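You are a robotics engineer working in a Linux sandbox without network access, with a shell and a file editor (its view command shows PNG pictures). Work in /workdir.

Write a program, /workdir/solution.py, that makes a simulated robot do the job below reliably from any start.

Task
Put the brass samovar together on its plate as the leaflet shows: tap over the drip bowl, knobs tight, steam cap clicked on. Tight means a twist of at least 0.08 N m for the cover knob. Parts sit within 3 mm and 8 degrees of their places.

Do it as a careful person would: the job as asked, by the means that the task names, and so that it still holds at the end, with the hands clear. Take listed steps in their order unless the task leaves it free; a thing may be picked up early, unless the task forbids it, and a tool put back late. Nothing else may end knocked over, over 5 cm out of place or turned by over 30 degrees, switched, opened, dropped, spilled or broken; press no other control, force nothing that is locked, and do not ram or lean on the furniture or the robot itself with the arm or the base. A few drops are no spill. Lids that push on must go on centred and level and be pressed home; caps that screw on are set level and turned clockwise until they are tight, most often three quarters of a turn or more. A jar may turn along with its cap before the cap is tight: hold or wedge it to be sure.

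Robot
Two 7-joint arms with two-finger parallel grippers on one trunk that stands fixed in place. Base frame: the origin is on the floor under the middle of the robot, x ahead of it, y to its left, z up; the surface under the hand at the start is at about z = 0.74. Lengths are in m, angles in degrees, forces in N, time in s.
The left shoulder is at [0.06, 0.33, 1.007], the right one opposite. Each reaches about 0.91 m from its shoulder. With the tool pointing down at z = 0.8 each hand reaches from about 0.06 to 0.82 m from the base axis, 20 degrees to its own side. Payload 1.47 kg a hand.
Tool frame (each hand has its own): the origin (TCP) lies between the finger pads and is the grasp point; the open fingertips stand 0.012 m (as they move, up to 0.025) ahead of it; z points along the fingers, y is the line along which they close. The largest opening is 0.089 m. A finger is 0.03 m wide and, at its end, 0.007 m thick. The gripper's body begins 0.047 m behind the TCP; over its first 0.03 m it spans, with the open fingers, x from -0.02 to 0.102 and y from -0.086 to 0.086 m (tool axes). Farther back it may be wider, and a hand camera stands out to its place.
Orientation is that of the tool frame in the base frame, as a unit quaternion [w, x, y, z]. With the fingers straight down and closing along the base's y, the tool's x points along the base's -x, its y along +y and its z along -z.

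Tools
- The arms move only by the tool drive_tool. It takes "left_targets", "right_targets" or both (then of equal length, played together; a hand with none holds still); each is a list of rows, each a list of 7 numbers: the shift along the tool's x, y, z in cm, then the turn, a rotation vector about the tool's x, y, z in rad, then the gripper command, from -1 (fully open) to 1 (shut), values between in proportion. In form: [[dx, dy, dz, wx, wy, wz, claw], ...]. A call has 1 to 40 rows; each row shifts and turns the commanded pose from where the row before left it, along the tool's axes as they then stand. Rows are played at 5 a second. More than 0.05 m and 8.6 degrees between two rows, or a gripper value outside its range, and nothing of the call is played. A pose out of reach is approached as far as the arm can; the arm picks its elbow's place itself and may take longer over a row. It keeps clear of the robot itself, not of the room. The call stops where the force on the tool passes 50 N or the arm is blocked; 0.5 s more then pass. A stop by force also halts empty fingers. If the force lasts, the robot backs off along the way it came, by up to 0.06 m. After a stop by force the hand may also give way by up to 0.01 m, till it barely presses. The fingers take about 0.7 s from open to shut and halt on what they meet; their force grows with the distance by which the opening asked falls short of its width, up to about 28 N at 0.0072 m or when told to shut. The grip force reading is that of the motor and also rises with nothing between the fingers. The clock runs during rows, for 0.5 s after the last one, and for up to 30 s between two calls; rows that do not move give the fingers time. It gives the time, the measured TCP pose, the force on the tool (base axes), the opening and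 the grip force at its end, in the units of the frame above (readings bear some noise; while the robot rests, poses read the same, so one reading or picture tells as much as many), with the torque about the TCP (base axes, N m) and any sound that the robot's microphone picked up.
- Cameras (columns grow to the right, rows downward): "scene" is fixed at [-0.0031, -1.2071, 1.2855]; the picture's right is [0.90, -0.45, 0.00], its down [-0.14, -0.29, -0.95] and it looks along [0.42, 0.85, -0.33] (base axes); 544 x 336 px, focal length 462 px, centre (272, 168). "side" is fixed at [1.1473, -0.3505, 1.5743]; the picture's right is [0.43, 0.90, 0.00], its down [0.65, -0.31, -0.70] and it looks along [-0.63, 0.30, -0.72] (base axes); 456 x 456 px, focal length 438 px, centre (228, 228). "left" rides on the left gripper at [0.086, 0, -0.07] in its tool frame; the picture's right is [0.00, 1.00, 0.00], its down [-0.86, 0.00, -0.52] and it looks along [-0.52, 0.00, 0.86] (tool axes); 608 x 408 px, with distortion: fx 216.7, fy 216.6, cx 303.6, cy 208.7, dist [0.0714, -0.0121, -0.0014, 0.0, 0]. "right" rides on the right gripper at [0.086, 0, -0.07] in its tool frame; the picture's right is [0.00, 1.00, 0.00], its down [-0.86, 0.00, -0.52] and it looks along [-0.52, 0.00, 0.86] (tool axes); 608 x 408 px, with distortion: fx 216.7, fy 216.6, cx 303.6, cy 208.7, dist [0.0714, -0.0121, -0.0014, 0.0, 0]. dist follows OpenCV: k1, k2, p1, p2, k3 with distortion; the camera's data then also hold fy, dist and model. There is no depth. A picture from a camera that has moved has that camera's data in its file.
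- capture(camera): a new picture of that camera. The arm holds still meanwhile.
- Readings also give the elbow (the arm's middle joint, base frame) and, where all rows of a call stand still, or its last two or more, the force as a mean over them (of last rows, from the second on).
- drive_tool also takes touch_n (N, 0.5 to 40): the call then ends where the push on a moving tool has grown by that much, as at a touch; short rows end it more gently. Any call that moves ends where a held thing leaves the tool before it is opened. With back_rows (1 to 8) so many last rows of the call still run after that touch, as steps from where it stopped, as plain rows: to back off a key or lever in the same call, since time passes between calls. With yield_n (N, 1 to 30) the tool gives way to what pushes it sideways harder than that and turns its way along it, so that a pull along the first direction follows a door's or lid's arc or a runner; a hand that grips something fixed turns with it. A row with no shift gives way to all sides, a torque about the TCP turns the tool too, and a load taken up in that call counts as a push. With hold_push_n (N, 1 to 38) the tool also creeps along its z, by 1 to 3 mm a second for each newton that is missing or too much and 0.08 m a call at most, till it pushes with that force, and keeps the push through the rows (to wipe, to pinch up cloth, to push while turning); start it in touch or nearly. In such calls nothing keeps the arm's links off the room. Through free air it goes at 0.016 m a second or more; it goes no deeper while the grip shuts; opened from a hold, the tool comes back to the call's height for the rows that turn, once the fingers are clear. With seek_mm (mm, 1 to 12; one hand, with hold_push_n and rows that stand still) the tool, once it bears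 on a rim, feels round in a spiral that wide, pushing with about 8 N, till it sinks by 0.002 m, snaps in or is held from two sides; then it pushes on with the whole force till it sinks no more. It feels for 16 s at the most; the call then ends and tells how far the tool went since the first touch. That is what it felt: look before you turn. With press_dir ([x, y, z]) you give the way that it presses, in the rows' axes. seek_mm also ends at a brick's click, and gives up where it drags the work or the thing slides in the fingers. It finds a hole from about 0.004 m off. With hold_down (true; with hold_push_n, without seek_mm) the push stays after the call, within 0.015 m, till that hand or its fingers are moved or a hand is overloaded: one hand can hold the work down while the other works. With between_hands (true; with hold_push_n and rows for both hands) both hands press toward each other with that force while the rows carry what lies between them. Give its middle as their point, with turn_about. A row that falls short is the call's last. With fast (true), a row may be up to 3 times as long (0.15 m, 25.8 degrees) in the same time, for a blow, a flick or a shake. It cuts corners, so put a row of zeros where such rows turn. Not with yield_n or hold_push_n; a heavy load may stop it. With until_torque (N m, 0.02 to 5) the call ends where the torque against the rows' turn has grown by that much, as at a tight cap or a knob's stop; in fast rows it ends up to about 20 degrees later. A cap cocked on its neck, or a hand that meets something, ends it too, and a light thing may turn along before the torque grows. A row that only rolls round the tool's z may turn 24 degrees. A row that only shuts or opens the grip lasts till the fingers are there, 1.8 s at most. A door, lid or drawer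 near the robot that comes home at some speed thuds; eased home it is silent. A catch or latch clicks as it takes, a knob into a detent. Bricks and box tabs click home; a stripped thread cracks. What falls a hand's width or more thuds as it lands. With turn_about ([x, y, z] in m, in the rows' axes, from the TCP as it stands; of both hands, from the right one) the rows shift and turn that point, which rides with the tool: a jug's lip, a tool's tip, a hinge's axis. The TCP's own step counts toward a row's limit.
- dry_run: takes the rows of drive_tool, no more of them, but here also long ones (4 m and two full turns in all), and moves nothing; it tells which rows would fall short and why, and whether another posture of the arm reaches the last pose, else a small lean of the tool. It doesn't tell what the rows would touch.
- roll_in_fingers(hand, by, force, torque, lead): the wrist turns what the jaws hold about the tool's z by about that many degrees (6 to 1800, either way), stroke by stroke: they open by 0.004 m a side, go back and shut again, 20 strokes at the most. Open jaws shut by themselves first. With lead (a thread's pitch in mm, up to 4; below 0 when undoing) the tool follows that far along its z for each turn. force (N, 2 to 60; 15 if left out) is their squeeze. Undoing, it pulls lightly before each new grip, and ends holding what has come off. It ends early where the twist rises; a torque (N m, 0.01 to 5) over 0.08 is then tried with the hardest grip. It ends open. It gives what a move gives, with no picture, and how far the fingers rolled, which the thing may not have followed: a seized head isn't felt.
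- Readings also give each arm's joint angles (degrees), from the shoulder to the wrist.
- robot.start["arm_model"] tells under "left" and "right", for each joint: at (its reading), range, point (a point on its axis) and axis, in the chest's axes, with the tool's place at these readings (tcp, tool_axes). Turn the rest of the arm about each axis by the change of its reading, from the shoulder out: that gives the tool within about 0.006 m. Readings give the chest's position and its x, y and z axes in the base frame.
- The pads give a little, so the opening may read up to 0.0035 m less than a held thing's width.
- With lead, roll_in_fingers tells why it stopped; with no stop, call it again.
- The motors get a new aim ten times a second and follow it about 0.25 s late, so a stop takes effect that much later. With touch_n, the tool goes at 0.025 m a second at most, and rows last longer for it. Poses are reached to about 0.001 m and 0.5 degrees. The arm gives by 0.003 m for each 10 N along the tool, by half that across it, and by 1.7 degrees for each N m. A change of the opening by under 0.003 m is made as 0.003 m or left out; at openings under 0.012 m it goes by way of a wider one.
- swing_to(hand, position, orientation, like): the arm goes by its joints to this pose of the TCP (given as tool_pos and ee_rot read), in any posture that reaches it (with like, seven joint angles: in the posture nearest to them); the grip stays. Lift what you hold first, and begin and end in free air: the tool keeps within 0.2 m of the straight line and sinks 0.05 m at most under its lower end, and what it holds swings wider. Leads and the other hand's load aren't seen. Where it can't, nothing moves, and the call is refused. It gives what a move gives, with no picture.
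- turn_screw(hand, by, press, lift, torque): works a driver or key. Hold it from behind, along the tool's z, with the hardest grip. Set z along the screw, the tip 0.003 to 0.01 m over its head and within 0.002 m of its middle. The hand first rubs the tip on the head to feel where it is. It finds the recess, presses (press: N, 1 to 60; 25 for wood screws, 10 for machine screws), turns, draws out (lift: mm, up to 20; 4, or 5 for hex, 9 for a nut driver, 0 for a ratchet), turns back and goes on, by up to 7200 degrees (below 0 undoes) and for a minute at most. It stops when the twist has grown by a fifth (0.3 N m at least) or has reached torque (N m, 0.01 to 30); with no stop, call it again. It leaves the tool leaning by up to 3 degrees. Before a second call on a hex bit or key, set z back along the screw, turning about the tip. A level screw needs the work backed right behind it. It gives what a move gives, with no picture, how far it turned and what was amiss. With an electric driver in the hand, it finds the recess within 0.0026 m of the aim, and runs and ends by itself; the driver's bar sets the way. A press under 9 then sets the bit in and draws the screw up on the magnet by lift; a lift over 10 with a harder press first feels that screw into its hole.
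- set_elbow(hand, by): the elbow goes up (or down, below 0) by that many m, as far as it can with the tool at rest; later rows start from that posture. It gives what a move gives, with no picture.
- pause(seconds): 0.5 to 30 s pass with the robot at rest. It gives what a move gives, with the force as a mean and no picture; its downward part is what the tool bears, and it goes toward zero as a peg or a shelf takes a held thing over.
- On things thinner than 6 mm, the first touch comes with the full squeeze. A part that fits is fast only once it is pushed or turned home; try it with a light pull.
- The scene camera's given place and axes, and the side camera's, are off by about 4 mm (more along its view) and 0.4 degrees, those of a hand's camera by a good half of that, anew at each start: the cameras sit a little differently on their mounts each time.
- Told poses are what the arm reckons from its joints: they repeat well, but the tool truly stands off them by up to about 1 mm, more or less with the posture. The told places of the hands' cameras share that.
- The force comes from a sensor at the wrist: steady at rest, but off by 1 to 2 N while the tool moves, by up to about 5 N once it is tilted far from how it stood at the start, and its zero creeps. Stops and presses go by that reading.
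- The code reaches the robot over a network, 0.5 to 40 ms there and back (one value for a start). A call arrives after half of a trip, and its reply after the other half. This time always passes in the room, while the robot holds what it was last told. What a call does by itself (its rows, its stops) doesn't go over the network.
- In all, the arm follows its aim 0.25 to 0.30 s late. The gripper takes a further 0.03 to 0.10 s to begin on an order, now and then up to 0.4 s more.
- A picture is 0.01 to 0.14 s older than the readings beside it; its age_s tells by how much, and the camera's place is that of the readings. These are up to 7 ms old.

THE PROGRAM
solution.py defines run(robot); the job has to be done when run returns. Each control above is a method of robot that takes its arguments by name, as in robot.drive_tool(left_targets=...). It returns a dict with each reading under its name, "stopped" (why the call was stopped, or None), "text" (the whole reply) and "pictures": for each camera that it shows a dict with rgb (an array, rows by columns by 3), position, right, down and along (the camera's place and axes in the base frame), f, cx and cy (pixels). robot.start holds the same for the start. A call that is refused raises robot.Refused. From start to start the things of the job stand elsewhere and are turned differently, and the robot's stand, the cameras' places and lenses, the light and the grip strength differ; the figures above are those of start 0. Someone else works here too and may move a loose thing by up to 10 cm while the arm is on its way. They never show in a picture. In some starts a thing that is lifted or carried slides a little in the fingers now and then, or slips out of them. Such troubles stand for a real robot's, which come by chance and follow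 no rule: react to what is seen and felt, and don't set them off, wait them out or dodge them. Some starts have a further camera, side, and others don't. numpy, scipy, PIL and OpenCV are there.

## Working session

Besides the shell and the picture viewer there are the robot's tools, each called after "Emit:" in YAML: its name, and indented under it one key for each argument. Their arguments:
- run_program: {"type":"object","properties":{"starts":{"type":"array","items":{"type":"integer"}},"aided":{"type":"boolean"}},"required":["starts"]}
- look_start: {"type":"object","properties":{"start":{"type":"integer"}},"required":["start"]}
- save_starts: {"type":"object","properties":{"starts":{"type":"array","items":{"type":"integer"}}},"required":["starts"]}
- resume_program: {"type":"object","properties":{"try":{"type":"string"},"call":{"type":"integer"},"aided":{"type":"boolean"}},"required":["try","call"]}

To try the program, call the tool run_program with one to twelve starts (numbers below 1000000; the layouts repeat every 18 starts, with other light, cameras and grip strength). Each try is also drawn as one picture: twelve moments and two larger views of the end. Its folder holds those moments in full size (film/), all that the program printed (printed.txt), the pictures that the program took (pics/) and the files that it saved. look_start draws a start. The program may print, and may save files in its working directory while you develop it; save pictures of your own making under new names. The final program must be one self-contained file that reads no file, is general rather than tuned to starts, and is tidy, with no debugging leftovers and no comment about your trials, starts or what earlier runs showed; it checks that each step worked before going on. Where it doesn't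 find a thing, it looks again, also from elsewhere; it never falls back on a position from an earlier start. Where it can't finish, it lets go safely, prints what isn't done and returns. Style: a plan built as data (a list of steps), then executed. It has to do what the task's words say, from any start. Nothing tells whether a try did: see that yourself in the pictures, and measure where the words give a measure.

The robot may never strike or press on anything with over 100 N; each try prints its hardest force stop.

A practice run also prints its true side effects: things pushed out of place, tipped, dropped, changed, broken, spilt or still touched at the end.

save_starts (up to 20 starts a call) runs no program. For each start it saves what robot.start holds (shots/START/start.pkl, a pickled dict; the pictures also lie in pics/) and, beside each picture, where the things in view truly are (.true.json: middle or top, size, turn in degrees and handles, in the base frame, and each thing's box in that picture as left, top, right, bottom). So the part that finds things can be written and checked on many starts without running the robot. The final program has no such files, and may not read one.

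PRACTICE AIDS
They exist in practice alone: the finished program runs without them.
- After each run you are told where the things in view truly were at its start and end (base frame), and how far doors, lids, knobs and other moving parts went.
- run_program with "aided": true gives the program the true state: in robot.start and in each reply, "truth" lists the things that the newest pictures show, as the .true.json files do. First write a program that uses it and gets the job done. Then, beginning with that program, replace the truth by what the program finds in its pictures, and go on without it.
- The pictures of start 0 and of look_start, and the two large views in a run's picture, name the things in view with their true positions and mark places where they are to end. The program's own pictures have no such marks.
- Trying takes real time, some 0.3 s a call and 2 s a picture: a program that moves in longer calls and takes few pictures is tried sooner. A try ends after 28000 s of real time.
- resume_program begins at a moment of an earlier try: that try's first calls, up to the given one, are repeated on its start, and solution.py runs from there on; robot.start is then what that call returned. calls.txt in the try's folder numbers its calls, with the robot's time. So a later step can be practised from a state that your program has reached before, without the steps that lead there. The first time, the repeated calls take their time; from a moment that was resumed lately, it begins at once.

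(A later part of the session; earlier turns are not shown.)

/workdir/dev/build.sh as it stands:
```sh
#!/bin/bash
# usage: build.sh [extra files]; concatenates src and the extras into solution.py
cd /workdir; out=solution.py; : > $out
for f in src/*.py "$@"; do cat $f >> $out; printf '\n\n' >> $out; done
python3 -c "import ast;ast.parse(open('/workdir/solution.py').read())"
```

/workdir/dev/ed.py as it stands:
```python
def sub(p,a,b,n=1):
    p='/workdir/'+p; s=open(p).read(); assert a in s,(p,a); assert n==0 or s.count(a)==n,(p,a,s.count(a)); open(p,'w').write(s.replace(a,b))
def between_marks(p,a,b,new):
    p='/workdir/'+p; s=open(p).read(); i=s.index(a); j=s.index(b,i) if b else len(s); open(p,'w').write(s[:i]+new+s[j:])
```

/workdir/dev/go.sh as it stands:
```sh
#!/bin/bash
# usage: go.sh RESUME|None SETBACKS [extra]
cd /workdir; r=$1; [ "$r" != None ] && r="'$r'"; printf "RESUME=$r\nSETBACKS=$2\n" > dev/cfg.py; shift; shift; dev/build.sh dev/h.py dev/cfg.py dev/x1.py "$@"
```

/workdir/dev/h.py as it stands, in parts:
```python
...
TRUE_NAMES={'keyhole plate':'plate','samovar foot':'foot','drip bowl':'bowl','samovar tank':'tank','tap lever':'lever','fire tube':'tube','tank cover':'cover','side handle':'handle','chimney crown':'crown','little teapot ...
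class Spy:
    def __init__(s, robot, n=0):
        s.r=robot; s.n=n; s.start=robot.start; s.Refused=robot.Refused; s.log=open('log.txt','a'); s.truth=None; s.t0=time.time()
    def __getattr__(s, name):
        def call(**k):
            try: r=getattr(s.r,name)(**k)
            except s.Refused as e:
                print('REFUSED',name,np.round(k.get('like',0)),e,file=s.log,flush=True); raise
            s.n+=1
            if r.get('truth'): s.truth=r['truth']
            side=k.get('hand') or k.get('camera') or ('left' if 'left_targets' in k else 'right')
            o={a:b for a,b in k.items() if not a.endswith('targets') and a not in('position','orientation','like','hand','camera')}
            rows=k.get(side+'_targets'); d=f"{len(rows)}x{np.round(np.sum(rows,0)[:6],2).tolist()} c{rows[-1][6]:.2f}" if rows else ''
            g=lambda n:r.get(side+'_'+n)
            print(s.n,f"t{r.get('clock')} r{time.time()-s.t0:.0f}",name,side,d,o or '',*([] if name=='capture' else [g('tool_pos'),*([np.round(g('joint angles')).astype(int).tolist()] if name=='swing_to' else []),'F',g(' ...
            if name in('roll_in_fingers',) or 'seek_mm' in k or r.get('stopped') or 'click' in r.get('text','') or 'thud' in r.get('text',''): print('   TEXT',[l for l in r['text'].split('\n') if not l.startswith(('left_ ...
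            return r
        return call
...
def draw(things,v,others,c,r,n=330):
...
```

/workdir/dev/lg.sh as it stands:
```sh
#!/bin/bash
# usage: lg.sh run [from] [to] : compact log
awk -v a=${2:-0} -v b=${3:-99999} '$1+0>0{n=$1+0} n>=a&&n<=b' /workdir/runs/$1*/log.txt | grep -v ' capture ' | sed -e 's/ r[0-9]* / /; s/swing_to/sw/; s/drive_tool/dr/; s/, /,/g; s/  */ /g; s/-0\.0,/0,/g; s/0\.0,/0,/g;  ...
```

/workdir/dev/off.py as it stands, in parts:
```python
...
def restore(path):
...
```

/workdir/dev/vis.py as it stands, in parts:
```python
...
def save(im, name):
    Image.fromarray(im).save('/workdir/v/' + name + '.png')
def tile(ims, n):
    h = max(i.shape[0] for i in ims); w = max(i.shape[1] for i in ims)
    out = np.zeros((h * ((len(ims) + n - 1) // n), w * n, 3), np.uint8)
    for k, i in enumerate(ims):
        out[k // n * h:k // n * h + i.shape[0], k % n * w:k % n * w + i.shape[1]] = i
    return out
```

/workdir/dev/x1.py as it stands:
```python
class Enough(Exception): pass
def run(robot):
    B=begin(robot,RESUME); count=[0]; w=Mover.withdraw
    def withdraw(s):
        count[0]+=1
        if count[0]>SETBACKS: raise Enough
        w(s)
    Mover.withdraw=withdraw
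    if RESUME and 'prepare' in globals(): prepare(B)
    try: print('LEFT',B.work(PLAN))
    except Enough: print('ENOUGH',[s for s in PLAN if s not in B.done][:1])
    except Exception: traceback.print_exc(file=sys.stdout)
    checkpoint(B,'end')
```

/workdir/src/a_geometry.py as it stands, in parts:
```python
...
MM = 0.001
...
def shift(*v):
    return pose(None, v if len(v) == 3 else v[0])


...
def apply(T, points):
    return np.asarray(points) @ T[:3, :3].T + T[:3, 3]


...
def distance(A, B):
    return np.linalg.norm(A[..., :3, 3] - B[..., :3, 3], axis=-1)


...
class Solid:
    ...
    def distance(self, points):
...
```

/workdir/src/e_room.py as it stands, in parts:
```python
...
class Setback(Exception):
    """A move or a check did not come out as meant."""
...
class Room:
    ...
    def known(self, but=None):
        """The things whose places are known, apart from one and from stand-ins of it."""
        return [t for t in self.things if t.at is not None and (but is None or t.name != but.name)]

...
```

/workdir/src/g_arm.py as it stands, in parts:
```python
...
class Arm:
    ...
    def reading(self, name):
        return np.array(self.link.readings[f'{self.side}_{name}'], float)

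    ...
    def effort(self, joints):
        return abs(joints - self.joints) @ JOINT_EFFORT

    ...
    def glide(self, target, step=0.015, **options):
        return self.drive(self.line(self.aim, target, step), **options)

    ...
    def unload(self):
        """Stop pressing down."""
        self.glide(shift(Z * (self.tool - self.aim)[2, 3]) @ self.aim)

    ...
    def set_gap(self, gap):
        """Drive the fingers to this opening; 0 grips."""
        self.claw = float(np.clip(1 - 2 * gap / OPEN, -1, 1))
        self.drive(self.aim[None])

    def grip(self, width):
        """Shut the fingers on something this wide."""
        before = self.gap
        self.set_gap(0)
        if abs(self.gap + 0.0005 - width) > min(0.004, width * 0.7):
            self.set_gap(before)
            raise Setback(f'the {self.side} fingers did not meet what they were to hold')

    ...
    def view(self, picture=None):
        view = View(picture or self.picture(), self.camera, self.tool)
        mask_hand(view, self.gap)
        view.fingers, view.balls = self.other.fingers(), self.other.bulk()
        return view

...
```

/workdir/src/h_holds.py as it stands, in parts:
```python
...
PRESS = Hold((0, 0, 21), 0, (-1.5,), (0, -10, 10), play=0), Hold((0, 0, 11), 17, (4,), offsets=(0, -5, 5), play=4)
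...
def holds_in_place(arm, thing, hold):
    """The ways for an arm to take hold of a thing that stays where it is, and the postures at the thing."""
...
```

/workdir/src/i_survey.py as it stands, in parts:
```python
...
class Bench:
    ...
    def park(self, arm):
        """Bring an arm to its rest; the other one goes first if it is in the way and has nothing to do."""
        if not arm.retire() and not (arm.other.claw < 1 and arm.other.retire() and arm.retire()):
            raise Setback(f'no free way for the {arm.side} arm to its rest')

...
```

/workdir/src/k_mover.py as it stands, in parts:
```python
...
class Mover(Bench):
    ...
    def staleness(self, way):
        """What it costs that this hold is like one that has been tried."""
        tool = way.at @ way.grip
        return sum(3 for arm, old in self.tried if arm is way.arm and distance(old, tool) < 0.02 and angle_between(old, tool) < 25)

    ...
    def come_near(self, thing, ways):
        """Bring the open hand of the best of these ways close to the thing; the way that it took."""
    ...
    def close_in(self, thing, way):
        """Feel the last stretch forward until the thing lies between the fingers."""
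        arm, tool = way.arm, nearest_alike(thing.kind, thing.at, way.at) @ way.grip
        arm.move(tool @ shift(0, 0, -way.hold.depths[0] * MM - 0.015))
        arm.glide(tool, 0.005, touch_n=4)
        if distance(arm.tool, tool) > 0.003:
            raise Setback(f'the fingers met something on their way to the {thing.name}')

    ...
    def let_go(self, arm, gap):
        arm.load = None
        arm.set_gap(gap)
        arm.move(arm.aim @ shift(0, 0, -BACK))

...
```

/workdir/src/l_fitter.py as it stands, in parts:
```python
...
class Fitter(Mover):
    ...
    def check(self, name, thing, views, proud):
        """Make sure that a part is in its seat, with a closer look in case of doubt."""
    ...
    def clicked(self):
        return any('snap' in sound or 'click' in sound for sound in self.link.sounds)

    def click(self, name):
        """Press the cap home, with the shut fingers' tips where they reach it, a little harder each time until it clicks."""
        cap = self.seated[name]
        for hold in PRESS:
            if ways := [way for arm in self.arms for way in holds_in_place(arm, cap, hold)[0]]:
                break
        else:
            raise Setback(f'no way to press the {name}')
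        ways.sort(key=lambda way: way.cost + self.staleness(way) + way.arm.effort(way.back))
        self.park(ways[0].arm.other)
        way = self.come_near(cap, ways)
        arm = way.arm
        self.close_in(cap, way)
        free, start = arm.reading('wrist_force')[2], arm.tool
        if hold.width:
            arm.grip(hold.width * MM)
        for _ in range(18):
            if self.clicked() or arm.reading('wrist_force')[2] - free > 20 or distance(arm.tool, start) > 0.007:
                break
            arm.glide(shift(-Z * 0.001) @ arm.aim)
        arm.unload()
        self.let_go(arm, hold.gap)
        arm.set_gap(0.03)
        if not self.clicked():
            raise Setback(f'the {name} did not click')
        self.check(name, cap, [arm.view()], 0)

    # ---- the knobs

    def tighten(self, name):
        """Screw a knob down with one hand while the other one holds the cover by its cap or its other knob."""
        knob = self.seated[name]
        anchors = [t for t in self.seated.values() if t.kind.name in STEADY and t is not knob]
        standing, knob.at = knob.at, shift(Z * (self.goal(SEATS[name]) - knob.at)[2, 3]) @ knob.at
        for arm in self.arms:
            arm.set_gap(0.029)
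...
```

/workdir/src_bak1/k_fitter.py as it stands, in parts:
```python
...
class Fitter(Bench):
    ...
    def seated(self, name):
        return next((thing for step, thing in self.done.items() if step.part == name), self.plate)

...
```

```bash
cd /workdir/dev; python3 - <<'E'
from ed import *
between_marks('src/l_fitter.py',"    def click(self","    # ---- the knobs",'''    def click(self, name):
        """Press the cap home, unless it has clicked as it was put on."""
        cap = self.seated[name]
        if not self.clicked():
            arm = self.press(cap)
            if not self.clicked():
                raise Setback(f'the {name} did not click')
            self.check(name, cap, [arm.view()], 0)

    def press(self, cap):
        """Press on the cap, with the shut fingers' tips where they reach it, harder and harder until it clicks; the arm."""
        for hold in PRESS:
            if ways := [way for arm in self.arms for way in holds_in_place(arm, cap, hold)[0]]:
                break
        else:
            raise Setback(f'no way to press the {cap.name}')
        ways.sort(key=lambda way: way.cost + self.staleness(way) + way.arm.effort(way.back))
        self.park(ways[0].arm.other)
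        way = self.come_near(cap, ways)
        arm = way.arm
        self.close_in(cap, way)
        free, start = arm.reading('wrist_force')[2], arm.tool
        if hold.width:
            arm.grip(hold.width * MM)
        for _ in range(18):
            if self.clicked() or arm.reading('wrist_force')[2] - free > 20 or distance(arm.tool, start) > 0.007:
                break
            arm.glide(shift(-Z * 0.001) @ arm.aim)
        arm.unload()
        self.let_go(arm, hold.gap)
        arm.set_gap(0.03)
        return arm

''')
sub('dev/h.py',"            s.n+=1\n","            s.n+=1\n            if time.time()-s.t0>LIMIT: raise Enough\n")
sub('dev/h.py',"class Spy:","LIMIT=4200\nclass Enough(BaseException): pass\nclass Spy:")
sub('dev/x1.py',"class Enough(Exception): pass\n","")
E
./go.sh None 5
```

```text
(no output)
```

Emit:
run_program:
  starts: [2,1,4,11]
  aided: true

```text
start 2: the program ran to its end; ended at 1283 s after 839 calls; force stops 0; side effects: none; picture: runs/028_start2/film.png
truly, at the start (base frame, m): keyhole plate middle [0.633, -0.07, 0.757], turned -90.0 degrees; samovar foot middle [0.631, 0.156, 0.777], turned -101.0 degrees; drip bowl middle [0.463, 0.212, 0.769], turned 120.0 degrees; samovar tank middle [0.863, 0.149, 0.791], turned 18.0 degrees; tap lever middle [0.579, 0.256, 0.777], turned -17.0 degrees; fire tube middle [0.699, 0.33, 0.822], turned 148.0 degrees; tank cover middle [0.529, -0.255, 0.763], turned -94.0 degrees; side handle middle [0.61, 0.376, 0.75], turned 72.0 degrees; side handle middle [0.667, -0.484, 0.757], turned -90.0 degrees; chimney crown middle [0.67, -0.22, 0.77], turned -90.0 degrees; little teapot middle [0.73, -0.355, 0.786], turned -80.0 degrees; little teapot top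 middle [0.76, -0.21, 0.767], turned -90.0 degrees; cover knob middle [0.548, -0.434, 0.763], turned -80.0 degrees; cover knob middle [0.566, -0.552, 0.75], turned -130.0 degrees; steam cap middle [0.642, -0.41, 0.76], turned 24.0 degrees; samovar parts board middle [0.63, -0.07, 0.756], turned -90.0 degrees
truly, at the end (base frame, m): keyhole plate middle [0.634, -0.072, 0.757], turned -90.0 degrees; samovar foot middle [0.681, -0.073, 0.781], turned -89.0 degrees; drip bowl middle [0.57, -0.071, 0.773], turned 60.0 degrees; samovar tank middle [0.654, -0.07, 0.857], turned -96.0 degrees; tap lever middle [0.594, -0.064, 0.86], turned -96.0 degrees; fire tube middle [0.682, -0.072, 0.887], turned -97.0 degrees; tank cover middle [0.682, -0.073, 0.925], turned -92.0 degrees; side handle middle [0.675, -0.152, 0.899], turned -96.0 degrees; side handle middle [0.51, 0.193, 0.757], turned 85.0 degrees; chimney crown middle [0.67, -0.22, 0.77], turned -90.0 degrees; little teapot middle [0.73, -0.355, 0.786], turned -80.0 degrees; little teapot top middle [0.76, -0.21, 0.767], turned -90.0 degrees; cover knob middle [0.68, -0.12, 0.944], turned -99.0 degrees; cover knob middle [0.683, -0.026, 0.939], turned 16.0 degrees; steam cap middle [0.638, -0.071, 0.936], turned 121.0 degrees; churn crank middle [0.38, 0.576, 1.026], turned to 0.0 degrees (shut 0.0, open 360.0)
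truly, parts that move: churn paddle turns from 0 (shut) to 360 (open) degrees: 0 at the start, 0 to 0 on the way, 0 at the end; churn crank turns from 0 (shut) to 360 (open) degrees: 0 at the start, 0 to 0 on the way, 0 at the end
[survey  0-34 t47 r179 c65] [clear  34-34 t47 r179 c0] [put foot 34-54 t104 r245 c4] [put drip bowl 54-76 t131 r295 c4] [put tank 76-128 t206 r419 c17] [put tap lever 128-209 t325 r599 c23] [put left handle 209-248 t376 r690 c6] [put right handle 248-264 t398 r718 c2] put right handle: the handle 2 slipped out of the fingers
[inspect  266-271 t412 r735 c1] [put right handle 271-304 t464 r810 c12] [put fire tube 304-327 t500 r861 c4] [put cover 327-349 t535 r926 c7] [put steam cap 349-382 t582 r1019 c9] [click steam cap 382-382 t582 r1019 c0] [put left knob 382-426 t644 r1143 c10] put left knob: the knob 1 would not go in
[inspect  435-440 t664 r1172 c1] [put left knob 440-461 t698 r1232 c10] [put right knob 461-483 t726 r1283 c3] [tighten left knob 483-619 t974 r2070 c2] tighten left knob: the left hand did not get where it was sent
the left handle is not in its seat
[inspect  623-646 t1023 r2131 c4] [put left handle 646-672 t1065 r2204 c11] put left handle: no free way to bring the handle 1
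the tap lever is not in its seat
[inspect  680-693 t1096 r2249 c2] [put tap lever 693-764 t1184 r2388 c15] put tap lever: the lever 1 was not found
[inspect  765-770 t1196 r2402 c1] [put tap lever 770-838 t1283 r2536 c15] put tap lever: the lever 1 was not found
ENOUGH [('put', 'tap lever')]
== end at call 838 clock 1283.3 real 2536

start 1: the program ran to its end; ended at 1169 s after 701 calls; force stops 0; side effects: none; picture: runs/028_start1/film.png
truly, at the start (base frame, m): keyhole plate middle [0.533, 0.03, 0.757], turned -90.0 degrees; samovar foot middle [0.51, 0.232, 0.777], turned -130.0 degrees; drip bowl middle [0.349, 0.297, 0.765], turned -36.0 degrees; samovar tank middle [0.75, 0.122, 0.802], turned -9.0 degrees; tap lever middle [0.64, 0.46, 0.777], turned 173.0 degrees; fire tube middle [0.613, 0.35, 0.822], turned 51.0 degrees; tank cover middle [0.445, -0.155, 0.763], turned -90.0 degrees; side handle middle [0.475, 0.437, 0.757], turned -172.0 degrees; side handle middle [0.477, -0.427, 0.754], turned -39.0 degrees; chimney crown middle [0.57, -0.12, 0.77], turned -90.0 degrees; little teapot middle [0.627, -0.309, 0.786], turned -96.0 degrees; little teapot top middle [0.685, -0.159, 0.767], turned 109.0 degrees; cover knob middle [0.46, -0.363, 0.763], turned 0.0 degrees; cover knob middle [0.529, -0.378, 0.762], turned -130.0 degrees; steam cap middle [0.539, -0.318, 0.76], turned 166.0 degrees; samovar leaflet middle [0.866, -0.217, 0.873], turned -87.0 degrees
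truly, at the end (base frame, m): keyhole plate middle [0.534, 0.03, 0.757], turned -90.0 degrees; samovar foot middle [0.581, 0.03, 0.781], turned 169.0 degrees; drip bowl middle [0.47, 0.03, 0.773], turned -167.0 degrees; samovar tank middle [0.554, 0.033, 0.857], turned -95.0 degrees; tap lever middle [0.493, 0.038, 0.86], turned 83.0 degrees; fire tube middle [0.581, 0.03, 0.887], turned -4.0 degrees; tank cover middle [0.582, 0.029, 0.925], turned -97.0 degrees; side handle middle [0.588, 0.109, 0.899], turned 85.0 degrees; side handle middle [0.575, -0.048, 0.899], turned -95.0 degrees; chimney crown middle [0.57, -0.12, 0.77], turned -90.0 degrees; little teapot middle [0.627, -0.309, 0.786], turned -96.0 degrees; little teapot top middle [0.685, -0.159, 0.767], turned 109.0 degrees; cover knob middle [0.588, 0.076, 0.939], turned 117.0 degrees; cover knob middle [0.576, -0.017, 0.944], turned -69.0 degrees; steam cap middle [0.538, 0.035, 0.935], turned 154.0 degrees; samovar parts board middle [0.53, 0.03, 0.756], turned -90.0 degrees
truly, parts that move: churn crank turns from 0 (shut) to 360 (open) degrees: 0 at the start, 0 to 0 on the way, 0 at the end
[survey  0-39 t86 r208 c65] [clear  39-39 t86 r208 c0] [put foot 39-61 t115 r255 c4] [put drip bowl 61-81 t143 r307 c5] [put tank 81-108 t178 r366 c5] [put tap lever 108-134 t219 r433 c7] [put left handle 134-181 t289 r538 c10] [put right handle 181-298 t551 r917 c99] put right handle: the handle 2 could not be brought into a useful position
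[inspect  299-304 t561 r931 c1] [put right handle 304-330 t604 r1011 c6] [put fire tube 330-352 t642 r1077 c5] [put cover 352-375 t680 r1145 c12] [put steam cap 375-401 t716 r1203 c4] [click steam cap 401-423 t740 r1244 c1] [put left knob 423-446 t772 r1300 c4] [put right knob 446-470 t805 r1357 c3] [tighten left knob 470-527 t937 r1694 c3] tighten left knob: the left hand did not get where it was sent
[inspect  531-536 t951 r1709 c1] [tighten left knob 536-570 t994 r1790 c4] tighten left knob: the left knob is not in its seat
[inspect  571-576 t1004 r1803 c1] [tighten left knob 576-610 t1048 r1891 c4] tighten left knob: the left knob is not in its seat
[inspect  611-616 t1058 r1904 c1] [tighten left knob 616-657 t1111 r2026 c4] tighten left knob: the left knob is not in its seat
[inspect  659-664 t1124 r2043 c2] [tighten left knob 664-698 t1169 r2127 c5] tighten left knob: the left knob is not in its seat
ENOUGH [('tighten', 'left knob')]
== end at call 698 clock 1169.3 real 2127

start 4: the program ran to its end; ended at 1682 s after 1064 calls; force stops 2, the hardest at 50 N; side effects: picnic tube on the floor; picnic bowl is still touched; picture: runs/028_start4/film.png
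truly, at the start (base frame, m): keyhole plate middle [0.633, -0.07, 0.757], turned -90.0 degrees; samovar foot middle [0.622, 0.117, 0.777], turned 77.0 degrees; drip bowl middle [0.463, 0.246, 0.769], turned 30.0 degrees; samovar tank middle [0.801, 0.153, 0.802], turned -80.0 degrees; tap lever middle [0.698, 0.382, 0.765], turned -148.0 degrees; fire tube middle [0.551, 0.394, 0.81], turned -81.0 degrees; tank cover middle [0.545, -0.255, 0.763], turned -90.0 degrees; side handle middle [0.63, 0.369, 0.75], turned 78.0 degrees; side handle middle [0.527, -0.361, 0.757], turned -77.0 degrees; chimney crown middle [0.668, -0.196, 0.77], turned -90.0 degrees; little teapot middle [0.73, -0.355, 0.786], turned -80.0 degrees; little teapot top middle [0.783, -0.229, 0.767], turned 162.0 degrees; cover knob middle [0.522, -0.481, 0.763], turned 22.0 degrees; cover knob middle [0.745, -0.461, 0.763], turned -80.0 degrees; steam cap middle [0.627, -0.41, 0.76], turned 36.0 degrees; samovar parts board middle [0.63, -0.07, 0.756], turned -90.0 degrees
truly, at the end (base frame, m): keyhole plate middle [0.633, -0.071, 0.757], turned -90.0 degrees; samovar foot middle [0.68, -0.072, 0.781], turned 66.0 degrees; drip bowl middle [0.568, -0.071, 0.793], turned -146.0 degrees; samovar tank middle [0.538, 0.043, 0.829], turned -44.0 degrees; tap lever middle [0.505, 0.017, 0.871], turned 86.0 degrees; fire tube middle [0.737, -0.195, 0.02], turned -33.0 degrees; tank cover middle [0.521, 0.181, 0.774], turned -177.0 degrees; side handle middle [0.628, 0.024, 0.85], turned -45.0 degrees; side handle middle [0.516, 0.134, 0.829], turned 138.0 degrees; chimney crown middle [0.668, -0.196, 0.77], turned -90.0 degrees; little teapot middle [0.73, -0.355, 0.786], turned -80.0 degrees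; little teapot top middle [0.783, -0.229, 0.767], turned 162.0 degrees; cover knob middle [0.571, 0.185, 0.768], turned -73.0 degrees; cover knob middle [0.745, -0.461, 0.763], turned -80.0 degrees; steam cap middle [0.526, 0.138, 0.763], turned -46.0 degrees; samovar parts board middle [0.63, -0.07, 0.756], turned -90.0 degrees
truly, parts that move: churn crank turns from 0 (shut) to 360 (open) degrees: 0 at the start, 0 to 0 on the way, 0 at the end
[survey  0-32 t76 r206 c66] [clear  32-32 t76 r206 c0] [put foot 32-55 t107 r260 c6] [put drip bowl 55-79 t141 r314 c4] [put tank 79-104 t174 r370 c5] [put tap lever 104-129 t212 r433 c7] [put left handle 129-167 t268 r532 c8] [put right handle 167-207 t330 r638 c9] [put fire tube 207-230 t371 r698 c4] [put cover 230-253 t407 r756 c6] [put steam cap 253-282 t449 r808 c3] [click steam cap 282-303 t468 r838 c0] [put left knob 303-351 t548 r1008 c23] put left knob: the knob 1 or its seat is not where it was
the steam cap is not in its seat
the cover is not in its seat
the fire tube is not in its seat
the right handle is not in its seat
the left handle is not in its seat
the tap lever is not in its seat
the tank is not in its seat
the drip bowl is not in its seat
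[inspect  357-420 t687 r1242 c13] [put drip bowl 420-622 t994 r1730 c68] put drip bowl: the bowl 1 was not found
[inspect  623-630 t1010 r1751 c1] [put drip bowl 630-735 t1184 r2037 c42] put drip bowl: the bowl 1 was not found
[inspect  736-742 t1198 r2053 c1] [put drip bowl 742-840 t1356 r2301 c38] put drip bowl: the bowl 1 was not found
[inspect  841-847 t1370 r2320 c1] [put drip bowl 847-943 t1516 r2556 c32] put drip bowl: the bowl 1 was not found
[inspect  944-951 t1529 r2576 c1] [put drip bowl 951-1063 t1682 r2918 c29] put drip bowl: the bowl 1 would not go in
ENOUGH [('put', 'drip bowl')]
== end at call 1063 clock 1681.8 real 2918

start 11: the program ran to its end; ended at 1378 s after 875 calls; force stops 0; side effects: none; picture: runs/028_start11/film.png
truly, at the start (base frame, m): keyhole plate middle [0.489, -0.022, 0.757], turned -90.0 degrees; samovar foot middle [0.386, 0.138, 0.777], turned -90.0 degrees; drip bowl middle [0.337, 0.261, 0.769], turned -109.0 degrees; samovar tank middle [0.693, 0.173, 0.802], turned -13.0 degrees; tap lever middle [0.45, 0.339, 0.777], turned 148.0 degrees; fire tube middle [0.54, 0.364, 0.822], turned 24.0 degrees; tank cover middle [0.341, -0.201, 0.763], turned 23.0 degrees; side handle middle [0.468, 0.42, 0.756], turned 10.0 degrees; side handle middle [0.347, -0.403, 0.757], turned -179.0 degrees; chimney crown middle [0.474, -0.16, 0.77], turned -103.0 degrees; little teapot middle [0.533, -0.503, 0.774], turned -14.0 degrees; little teapot top middle [0.616, -0.162, 0.767], turned -90.0 degrees; cover knob middle [0.476, -0.368, 0.763], turned 138.0 degrees; cover knob middle [0.431, -0.371, 0.763], turned -80.0 degrees; steam cap middle [0.571, -0.41, 0.76], turned -119.0 degrees; samovar parts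 board middle [0.486, -0.022, 0.756], turned -90.0 degrees
truly, at the end (base frame, m): keyhole plate middle [0.49, -0.022, 0.757], turned -90.0 degrees; samovar foot middle [0.537, -0.023, 0.781], turned -120.0 degrees; drip bowl middle [0.426, -0.023, 0.773], turned -64.0 degrees; samovar tank middle [0.509, -0.023, 0.857], turned -90.0 degrees; tap lever middle [0.45, 0.339, 0.777], turned 148.0 degrees; fire tube middle [0.54, 0.364, 0.822], turned 24.0 degrees; tank cover middle [0.341, -0.201, 0.763], turned 23.0 degrees; side handle middle [0.468, 0.42, 0.756], turned 10.0 degrees; side handle middle [0.347, -0.403, 0.757], turned -179.0 degrees; chimney crown middle [0.474, -0.16, 0.77], turned -103.0 degrees; little teapot middle [0.533, -0.503, 0.774], turned -14.0 degrees; little teapot top middle [0.616, -0.162, 0.767], turned -90.0 degrees; cover knob middle [0.476, -0.368, 0.763], turned 138.0 degrees; cover knob middle [0.431, -0.371, 0.763], turned -80.0 degrees; steam cap middle [0.571, -0.41, 0.76], turned -119.0 degrees; samovar parts board middle [0.486, -0.022, 0.756], turned -90.0 degrees
truly, parts that move: churn paddle turns from 0 (shut) to 360 (open) degrees: 0 at the start, 0 to 0 on the way, 0 at the end; churn crank turns from 0 (shut) to 360 (open) degrees: 0 at the start, 0 to 0 on the way, 0 at the end
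[survey  0-53 t103 r246 c79] [clear  53-53 t103 r246 c0] [put foot 53-177 t288 r516 c31] [put drip bowl 177-200 t320 r567 c4] [put tank 200-224 t351 r623 c4] [put tap lever 224-326 t506 r825 c26] put tap lever: the lever 1 was not found
[inspect  327-332 t518 r836 c1] [put tap lever 332-436 t684 r1088 c29] put tap lever: the lever 1 was not found
[inspect  437-442 t694 r1100 c1] [put tap lever 442-546 t854 r1332 c24] put tap lever: the lever 1 was not found
[inspect  547-552 t863 r1346 c1] [put tap lever 552-655 t1026 r1552 c24] put tap lever: the lever 1 was not found
[inspect  656-661 t1037 r1563 c1] [put tap lever 661-764 t1199 r1767 c24] put tap lever: the lever 1 was not found
[inspect  765-770 t1209 r1781 c1] [put tap lever 770-874 t1378 r2027 c31] put tap lever: the lever 1 was not found
ENOUGH [('put', 'tap lever')]
== end at call 874 clock 1378.3 real 2027
```

```bash
cd /workdir/dev; W=210 ./lg.sh 028_start4 303 362 | grep -v "TEXT \[\]"
```

```text
 # sits cap 1 [1. 0.62] true-mine [-0. -0.7 -2. ] tilt 0/0.1 yaw 228.0/-0.7
 # off [-0.9 1.1 0.9] 0.2 -0.0
== put left knob
304 t470.8 sw right [0.5063,-0.4743,0.843] [-18,27,0,100,1,77,1] F [0.1,0.1,-1.2] M [-0.01,0.1,0.01] gap 0.0299 0.1 
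 # examine knob 1 [1. 0.76] true-mine [ 0.1 -0.6 0.9] tilt 90/90.1 yaw 112.0/-27.0
 # plan knob 1 seat 123 right 7.5
306 t472.4 dr right 1x[0,0,0,0,0,0.0] c0.35 [0.5066,-0.4735,0.8429] F [0.2,-0.4,-1.1] M [0.07,0.1,-0.02] gap 0.0299 0.1 
307 t474.6 sw right [0.5063,-0.4454,0.8277] [-14,6,5,139,-59,30,-72] F [-1.2,-0.8,-0.6] M [0.05,-0.15,0.1] gap 0.0299 0.1 
 # near knob 1 right (0,0,21) lean 30 in part 60
309 t475.7 dr right 2x[-0.02,-0.02,2.71,0,0,-0.0] c0.35 [0.5121,-0.4577,0.8042] F [-0.8,-1.0,-0.5] M [0.09,-0.12,0.08] gap 0.0299 0.1 
310 t477.3 dr right 5x[0,0,2.3,0,0,0.0] c0.35 {'touch_n': 4} [0.5165,-0.4686,0.7849] F [-0.9,-0.4,-0.4] M [0.03,-0.12,0.07] gap 0.0299 0.0 
311 t478.4 dr right 1x[0,0,0,0,0,0.0] c1.00 [0.5165,-0.4688,0.7838] F [-1.0,-0.7,-0.7] M [0.03,-0.13,0.09] gap 0.0209 23.0 
312 t480.0 dr right 5x[-2.0,0,-3.46,0,0,0.0] c1.00 [0.5165,-0.4688,0.8237] F [-1.0,-1.0,-1.0] M [0.06,-0.14,0.1] gap 0.0209 23.0 
REFUSED sw [ 36. 14. 3. 101. -72. 48. 98.] it found no way there; nothing moved
313 t482.7 sw right [0.6419,-0.2767,0.9321] [10,12,3,119,-66,39,12] F [-1.4,-0.6,-1.0] M [0.01,-0.21,0.13] gap 0.0209 23.1 
314 t486.0 sw right [0.6447,-0.0272,1.0661] [35,14,3,102,-72,48,98] F [-1.5,-0.6,-1.1] M [0.01,-0.21,0.12] gap 0.0209 23.6 
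315 t487.0 sw right [0.6587,-0.0189,0.9763] [36,23,2,102,-81,45,111] F [-1.2,-0.7,-1.5] M [-0.01,-0.25,0.13] gap 0.0209 22.8 
316 t490.3 sw left [0.6743,0.1082,0.9675] [-8,62,10,58,74,103,-60] F [0.8,-0.6,0.0] M [0.03,-0.04,-0.11] gap 0.0499 0.1 
317 t491.1 sw left [0.6776,0.0776,0.9399] [-5,65,10,56,74,100,-61] F [0.8,-1.2,0.1] M [0.03,-0.04,-0.13] gap 0.0499 0.1 
 # sight knob 1 [0.58 0.65] true-mine [-0.5 -0.1 -0.9] tilt 1/0.7 yaw 256.0/164.3 true-mine [ 0.1 0.6 -1.4] tilt 0/0.2 yaw -1.0/-1.1
320 t492.6 dr right 1x[0.05,-0.02,-0.03,0,0,0.01] c1.00 [0.6587,-0.0188,0.9772] F [-1.6,-0.6,-1.3] M [0,-0.25,0.13] gap 0.0209 22.7 
321 t494.8 dr right 11x[-2.08,0.02,1.22,0,0,-0.0] c1.00 {'touch_n': 3} [0.6589,-0.0191,0.9626] F [-1.6,-0.4,-1.3] M [-0.02,-0.25,0.11] gap 0.0209 23.1 stopped in row 8 (right hand): the force on the tool change
322 t495.9 dr right 2x[1.21,-0.08,-0.72,0,0,-0.0] c1.00 [0.6597,-0.0186,0.9767] F [-1.5,-0.7,-1.0] M [0.01,-0.23,0.14] gap 0.0209 22.0 
 # lower False [ 0.9 -0.2 24.1]
323 t507.4 sw left [0.7306,0.0586,1.0077] [0,54,7,55,70,84,135] F [0.9,-1.0,-0.5] M [-0.02,0.02,-0.12] gap 0.0499 0.0 
324 t509.1 sw left [0.728,0.0208,0.9934] [3,55,8,55,70,80,135] F [1.0,-1.1,-0.8] M [-0.04,0.02,-0.13] gap 0.0499 0.0 
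 # sight knob 1 [0.5 0.64] true-mine [-0.5 0.3 -0.3] tilt 1/0.8 yaw 256.0/164.6 true-mine [-0.5 0.2 -1.2] tilt 0/0.2 yaw -1.0/-0.9
327 t510.6 dr right 1x[0.01,0.03,0.06,0.01,0.01,0.01] c1.00 [0.6597,-0.0187,0.9765] F [-1.4,-0.3,-1.5] M [-0.03,-0.25,0.09] gap 0.0209 22.7 
328 t512.8 dr right 11x[-2.08,0.04,1.21,0,0,0.0] c1.00 {'touch_n': 3} [0.6596,-0.0183,0.9618] F [-1.6,-0.3,-1.3] M [-0.01,-0.2,0.08] gap 0.0209 22.7 stopped in row 8 (right hand): the force on the tool changed 
329 t514.0 dr right 2x[1.27,0.03,-0.74,0,0,0.0] c1.00 [0.6597,-0.0186,0.9772] F [-1.4,-0.5,-1.8] M [-0.02,-0.3,0.12] gap 0.0209 22.8 
 # lower False [ 0.2 0.2 24.7]
330 t524.6 sw left [0.6402,0.2167,1.1492] [-16,30,5,73,68,102,136] F [0.8,-1.2,-0.4] M [0.02,0.01,-0.09] gap 0.0499 0.0 
331 t527.3 sw left [0.6045,0.1092,0.9471] [1,17,4,132,127,70,144] F [1.1,-1.1,-0.5] M [-0.05,-0.06,-0.02] gap 0.0499 0.0 
 # sight knob 1 [0.61 0.61] true-mine [-0.7 -0.4 -0.9] tilt 1/0.4 yaw 257.0/164.3 true-mine [-0.3 -0.7 -0.8] tilt 0/0.2 yaw -1.0/-1.0
334 t528.9 dr right 1x[0,-0.01,0.01,0,-0.01,-0.01] c1.00 [0.6601,-0.0195,0.9773] F [-1.2,-0.3,-1.6] M [-0.02,-0.27,0.08] gap 0.0209 22.7 
335 t529.6 dr right 1x[0.05,-0.03,0.08,0,0,-0.0] c1.00 [0.6609,-0.0188,0.9771] F [-1.2,-0.4,-1.3] M [0,-0.22,0.1] gap 0.0209 22.6 
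336 t531.8 dr right 11x[-2.07,0.03,1.23,0,0,0.0] c1.00 {'touch_n': 3} [0.6607,-0.0185,0.963] F [-1.6,-0.3,-0.9] M [-0.01,-0.19,0.08] gap 0.0209 23.0 stopped in row 8 (right hand): the force on the tool changed 
337 t532.8 dr right 2x[1.16,0.01,-0.68,0,-0.01,-0.0] c1.00 [0.6605,-0.0196,0.9766] F [-1.1,-0.8,-1.6] M [0.02,-0.25,0.14] gap 0.0209 22.7 
 # lower False [ 0.8 -0.7 24.1]
338 t534.3 sw left [0.5807,0.1417,0.9496] [-2,13,2,138,123,73,144] F [1.0,-0.9,-0.4] M [-0.04,-0.07,0.0] gap 0.0499 0.0 
339 t536.2 sw left [0.2963,0.0354,0.8527] [9,16,9,138,63,78,148] F [0.6,-1.2,-0.1] M [0.05,0.01,-0.13] gap 0.0499 0.1 
340 t538.1 sw left [0.1899,0.2105,0.8005] [27,19,8,137,4,85,152] F [-0.1,-1.1,-0.2] M [0.08,-0.01,-0.13] gap 0.0499 0.1 
341 t540.1 sw left [0.368,0.2561,0.8356] [41,22,11,137,-56,90,156] F [0,-0.7,-0.8] M [0.15,-0.06,0.02] gap 0.0499 0.1 
342 t542.0 sw left [0.4433,-0.025,0.9187] [54,25,15,137,-116,96,160] F [0.9,-0.3,-1.1] M [0.03,-0.19,0.03] gap 0.0499 0.1 
343 t543.0 sw left [0.5319,-0.0248,0.9166] [48,30,9,128,-126,89,159] F [1.2,-0.6,-0.5] M [0.02,-0.11,0.1] gap 0.0499 0.0 
 # sight knob 1 [0.62 0.56] true-mine [-1.3 0.6 -0.6] tilt 1/1.8 yaw 257.0/165.2 true-mine [-0.4 -0.2 -0.6] tilt 0/0.2 yaw -1.0/-1.0
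346 t544.6 dr right 1x[0.03,0,-0.12,0,-0.04,-0.01] c1.00 [0.6597,-0.0184,0.977] F [-1.6,-0.4,-1.7] M [-0.03,-0.29,0.08] gap 0.0209 23.1 
347 t545.3 dr right 1x[-0.05,0.04,-0.08,0.01,0,-0.0] c1.00 [0.6584,-0.0189,0.9773] F [-1.3,-0.6,-1.3] M [0,-0.24,0.11] gap 0.0209 22.6 
348 t547.5 dr right 11x[-2.03,0.01,1.3,0,0,-0.0] c1.00 {'touch_n': 3} [0.6589,-0.0192,0.9622] F [-0.9,0,-3.4] M [0.08,-0.24,0.08] gap 0.0209 22.8 stopped in row 8 (right hand): the force on the tool changed by 
349 t548.5 dr right 2x[1.25,-0.05,-0.85,0,0.01,-0.0] c1.00 [0.6588,-0.0185,0.9785] F [-1.1,-0.5,-3.3] M [0.1,-0.23,0.1] gap 0.0209 23.0 
 # lower False [-1. 0.1 25.1]
 # sight knob 1 [0.66 0.19] true-mine [-0.1 0.1 0.1] tilt 0/0.3 yaw 258.0/165.8 true-mine [-0.6 0.2 19.9] tilt 0/0.2 yaw 0.0/-6.1
 # SETBACK the knob 1 or its seat is not where it was
352 t562.8 sw left [0.4935,-0.0256,0.9151] [50,28,12,132,-122,92,160] F [1.1,-0.6,-1.0] M [0,-0.19,0.08] gap 0.0499 0.1 
353 t564.8 sw left [0.5038,0.371,0.8288] [23,23,-4,124,-58,71,152] F [0.3,-0.8,-0.7] M [0.15,0,0.03] gap 0.0499 0.0 
354 t569.4 sw left [0.2802,0.3604,1.1394] [-5,-46,-2,126,-1,101,-6] F [0.2,-0.9,-0.6] M [0.12,0.04,0.0] gap 0.0499 0.1 
355 t570.7 sw right [0.5492,0.12,0.9249] [49,28,6,101,-79,49,114] F [-1.2,-2.4,-4.3] M [0.14,-0.51,0.31] gap 0.0 18.5 stopped (right hand): the held thing left the tool {'heard': 'thud'}
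 TEXT ['heard: thud','stopped (right hand): the held thing left the tool; the commanded pose is now the measured one']
356 t573.5 sw right [0.5256,-0.2757,1.1012] [22,-10,2,114,-40,75,54] F [-0.8,-0.8,-1.0] M [0.01,-0.12,0.1] gap 0.0 18.4 
357 t575.4 sw right [0.2803,-0.3598,1.1403] [-5,-47,-2,126,-1,101,-6] F [-0.3,-0.2,-0.8] M [0.03,-0.02,0.0] gap 0.0 18.7 
== inspect
358 t577.7 sw left [0.6252,0.092,0.981] [4,19,5,104,62,59,1] F [1.0,-1.4,-0.4] M [0.08,0.07,-0.08] gap 0.0499 0.1 
360 t579.8 sw left [0.2799,0.36,1.14] [-6,-47,-1,126,0,101,-7] F [0.7,-1.0,-0.2] M [0.15,0.1,0.01] gap 0.0499 0.1 
361 t582.4 sw right [0.6567,-0.1872,1.0082] [-3,30,3,76,37,82,-3] F [0.3,0.1,-1.8] M [0.15,0.07,0.03] gap 0.0 18.6 
 # sits cap 1 [0. 0.1] true-mine [-101.6 194. -163.1] tilt 95/0.0 yaw 79.0/-6.1
 # off [-0.7 -2.5 1.1] 0.1 -0.0
```

```bash
cd /workdir/dev; for r in 027 028_start1 028_start2; do echo "--- $r"; W=150 ./lg.sh $r/ 2>/dev/null | head -0; awk '/== put (left|right) knob/{p=1} /== (tighten|inspect)/{p=0} p' ../runs/$r*/log.txt | head -0; done; for r in 027_start8 028_start1 028_start2; do echo "--- $r"; awk '/== put (left|right) knob/{p=1} /== (tighten|inspect)/{p=0} p' ../runs/$r/log.txt | grep -E "sight|lower|touch_n': 3|near|sits|off" | sed -e 's/ r[0-9]* / /; s/drive_tool//; s/, /,/g; s/  */ /g' | cut -c1-150; done
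```

```text
--- 027
--- 028_start1
--- 028_start2
--- 027_start8
 # near knob 2 right (0,0,21) lean 30 in part 60
 # sight knob 2 [0.53 0.63] true-mine [-0.7 -0.2 0.1] tilt 1/2.0 yaw -86.0/165.3 true-mine [-0.6 -0.6 -1.4] tilt 0/0.4 yaw 0.0/0.1
330 t552.6 right 11x[-2.06,0.06,1.25,0.0,-0.0,-0.0] c1.00 {'touch_n': 3} [0.6092,0.0842,0.9573] F [0.2,-0.3,0.8] M [-0.15,-0.01,0.09] gap 0.0209 28.0 
 # lower True [ 0.6 -0.2 4.4]
 # sits knob 2 [1. 0.59] true-mine [-0.9 -0.4 0.1] tilt 0/0.7 yaw -86.0/0.1
 # off [ 0.5 0.2 -0.3] 0.5 0.0
 # near knob 1 right (0,0,21) lean 0 in part 90
 # sight knob 1 [0.48 0.78] true-mine [-0.4 -0.7 0.1] tilt 0/1.0 yaw -7.0/-74.8 true-mine [-0.2 -1. -1.3] tilt 0/0.3 yaw 0.0/0.0
354 t584.9 right 11x[-2.41,-0.04,-0.01,0.0,0.0,0.0] c1.00 {'touch_n': 3} [0.6347,-0.0329,0.9502] F [1.0,0.5,-0.2] M [0.04,0.1,0.16] gap 0.0209 28.3 st
 # lower True [ 0.1 -0.4 4.9]
 # sits knob 1 [1. 0.58] true-mine [ 0. -0.6 -0.5] tilt 0/0.2 yaw -7.0/0.0
 # off [-0.2 0.1 0.3] 0.1 -0.0
--- 028_start1
 # near knob 1 right (0,0,21) lean 60 in part 30
 # sight knob 1 [0.6 0.54] true-mine [-0.8 0.2 -0.1] tilt 1/0.3 yaw 214.0/-30.8 true-mine [-0.2 -0.3 -1.1] tilt 0/0.0 yaw -1.0/-1.0
442 t769.1 right 11x[1.21,-0.01,2.09,0.0,-0.0,0.0] c1.00 {'touch_n': 3} [0.5652,0.087,0.9627] F [0.5,-0.5,0.5] M [0.11,0.04,0.03] gap 0.0208 24.0 stop
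 # lower True [-0.5 0.9 5. ]
 # sits knob 1 [1. 0.59] true-mine [-0.2 0.2 0.2] tilt 0/0.2 yaw 214.0/-1.0
 # off [-0.8 1. -0.1] 0.2 -0.0
 # near knob 2 right (0,0,21) lean 15 in part 75
 # sight knob 2 [0.6 0.62] true-mine [-0.5 -0.8 -0.1] tilt 0/1.0 yaw 24.0/-76.1 true-mine [ 0.4 0.5 -1.2] tilt 0/0.2 yaw 0.0/-0.5
466 t802.7 right 11x[-2.34,-0.04,0.59,-0.0,-0.0,0.0] c1.00 {'touch_n': 3} [0.5834,-0.0349,0.9677] F [0.3,0.3,2.9] M [-0.3,-0.01,-0.03] gap 0.0208 23.7
 # lower True [-0.1 -0.1 5.1]
 # sits knob 2 [1. 0.68] true-mine [ 0.3 -1. 0.3] tilt 0/0.4 yaw 24.0/-0.5
 # off [-0.5 0.1 -0.1] 0.2 0.0
--- 028_start2
 # near knob 1 right (0,0,21) lean 45 in part 45
 # sight knob 1 [0.59 0.55] true-mine [-0.7 0.2 0.1] tilt 2/2.5 yaw 229.0/-30.8 true-mine [-0.9 0.7 -1.3] tilt 0/0.3 yaw -1.0/-2.0
401 t614.4 right 11x[1.65,-0.06,1.75,-0.0,0.0,-0.0] c1.00 {'touch_n': 3} [0.6665,-0.014,0.9697] F [-0.2,3.0,-1.8] M [-0.42,-0.13,-0.26] gap 0.0208 28.
 # lower False [-0.8 0.2 22.6]
 # sight knob 1 [0.72 0.53] true-mine [ 0.3 0.1 -0.7] tilt 1/0.5 yaw 229.0/-30.7 true-mine [-1.6 1.1 -1.6] tilt 0/0.3 yaw -1.0/-2.5
405 t621.5 right 11x[1.65,-0.06,1.76,0.0,0.0,-0.0] c1.00 {'touch_n': 3} [0.6666,-0.0146,0.9696] F [-0.2,2.8,-1.6] M [-0.4,-0.1,-0.27] gap 0.0208 28.0 
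 # lower False [-0.1 -0.3 24. ]
 # sight knob 1 [0.69 0.49] true-mine [-0.6 -0.1 -0.4] tilt 2/0.3 yaw 229.0/-30.8 true-mine [-1.9 1.1 -1.4] tilt 0/0.4 yaw -1.0/-2.2
410 t626.8 right 11x[1.65,-0.06,1.76,0.0,0.0,-0.0] c1.00 {'touch_n': 3} [0.6677,-0.0153,0.9706] F [0.4,3.2,-1.1] M [-0.44,-0.12,-0.3] gap 0.0208 27.7 
 # lower False [ 0.7 0.1 24.1]
 # sight knob 1 [0.71 0.53] true-mine [-0.4 0.5 -1.1] tilt 2/0.4 yaw 229.0/-30.9 true-mine [-2.3 1.2 -1.6] tilt 0/0.5 yaw -1.0/-2.3
415 t632.2 right 11x[1.65,-0.05,1.76,0.0,0.0,0.0] c1.00 {'touch_n': 3} [0.6662,-0.0143,0.9692] F [0.2,3.4,-1.8] M [-0.43,-0.11,-0.3] gap 0.0208 27.7 s
 # lower False [-1.3 -0.5 24.2]
 # sight knob 1 [0.74 0.49] true-mine [-0.9 0.3 -0.6] tilt 2/0.2 yaw 229.0/-30.8 true-mine [-2.1 1.2 -1.5] tilt 0/0.4 yaw -1.0/-2.1
420 t637.4 right 11x[1.65,-0.05,1.76,0.0,0.0,0.0] c1.00 {'touch_n': 3} [0.667,-0.0142,0.9701] F [-0.2,3.0,-1.7] M [-0.41,-0.1,-0.27] gap 0.0208 28.0 s
 # lower False [ 0.2 0.9 24.2]
 # sight knob 1 [0.71 0.5 ] true-mine [-0. -0.1 -0.5] tilt 2/0.4 yaw 229.0/-30.8 true-mine [-2.1 1.1 -1.5] tilt 0/0.4 yaw -1.0/-2.3
425 t642.6 right 11x[1.64,-0.06,1.76,0.0,0.0,-0.0] c1.00 {'touch_n': 3} [0.6678,-0.0155,0.9706] F [0.3,2.8,-1.1] M [-0.42,-0.15,-0.26] gap 0.0208 27.9
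 # lower False [-0.9 -0.9 24.4]
 # sight knob 1 [0.81 1. ] true-mine [-0.8 1.4 0.6] tilt 2/1.7 yaw 185.0/-74.7
432 t653.0 right 11x[2.44,-0.1,2.5,0.0,-0.0,0.0] c1.00 {'touch_n': 3} [0.4841,-0.1876,0.7871] F [-0.5,2.1,-2.5] M [-0.5,-0.13,0.0] gap 0.0208 27.4 sto
 # lower True [ 0.4 -0.3 -0.1]
 # near knob 1 right (0,0,21) lean 30 in part 30
 # sight knob 1 [0.54 0.58] true-mine [-0.9 0.2 -0.6] tilt 0/0.2 yaw 107.0/72.6 true-mine [-1. 0.9 -1.2] tilt 0/0.5 yaw -1.0/-1.3
457 t695.8 right 11x[1.21,0.04,2.08,0.0,0.0,0.0] c1.00 {'touch_n': 3} [0.6793,-0.0336,0.9645] F [1.8,-0.5,2.4] M [0.04,0.37,0.16] gap 0.0204 28.1 stop
 # lower True [-0.2 -0.5 4.8]
 # sits knob 1 [1. 0.58] true-mine [-0.5 -0. -0. ] tilt 0/0.2 yaw 107.0/-1.3
 # off [-0.5 -0.6 -0.2] 0.3 -0.0
 # near knob 2 right (0,0,21) lean 15 in part 75
 # sight knob 2 [0.52 0.67] true-mine [-0.7 -0. -0.4] tilt 1/0.9 yaw -5.0/-105.7 true-mine [-0.7 -0. -1. ] tilt 0/0.2 yaw -1.0/-0.4
479 t723.7 right 11x[-2.32,-0.02,0.65,-0.0,-0.0,0.0] c1.00 {'touch_n': 3} [0.6748,-0.1402,0.9562] F [2.9,-1.3,2.4] M [-0.11,0.19,0.42] gap 0.0204 28.1
 # lower True [0.5 0. 5.3]
 # sits knob 2 [1. 0.62] true-mine [-0.5 0.9 -0.1] tilt 0/0.2 yaw -5.0/-0.4
 # off [ 0.1 -0.4 0.1] 0.4 -0.0
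```

```bash
cd /workdir/dev; cat > d2.py <<'E'
from off import *
from vis import *
import sys
ims=[]
for f in sys.argv[1:]:
    B,T,V=restore(f)
    c=apply(T[0].at,Z*-.002)
    for v in V: ims+=[draw(T,v,B.room.known(),c,.025,330)]
save(tile(ims[:12],4),'a')
E
python3 d2.py 028_start4/dbg/{319,326,333,345}_sight_knob.pkl
```

```text
(no output)
```

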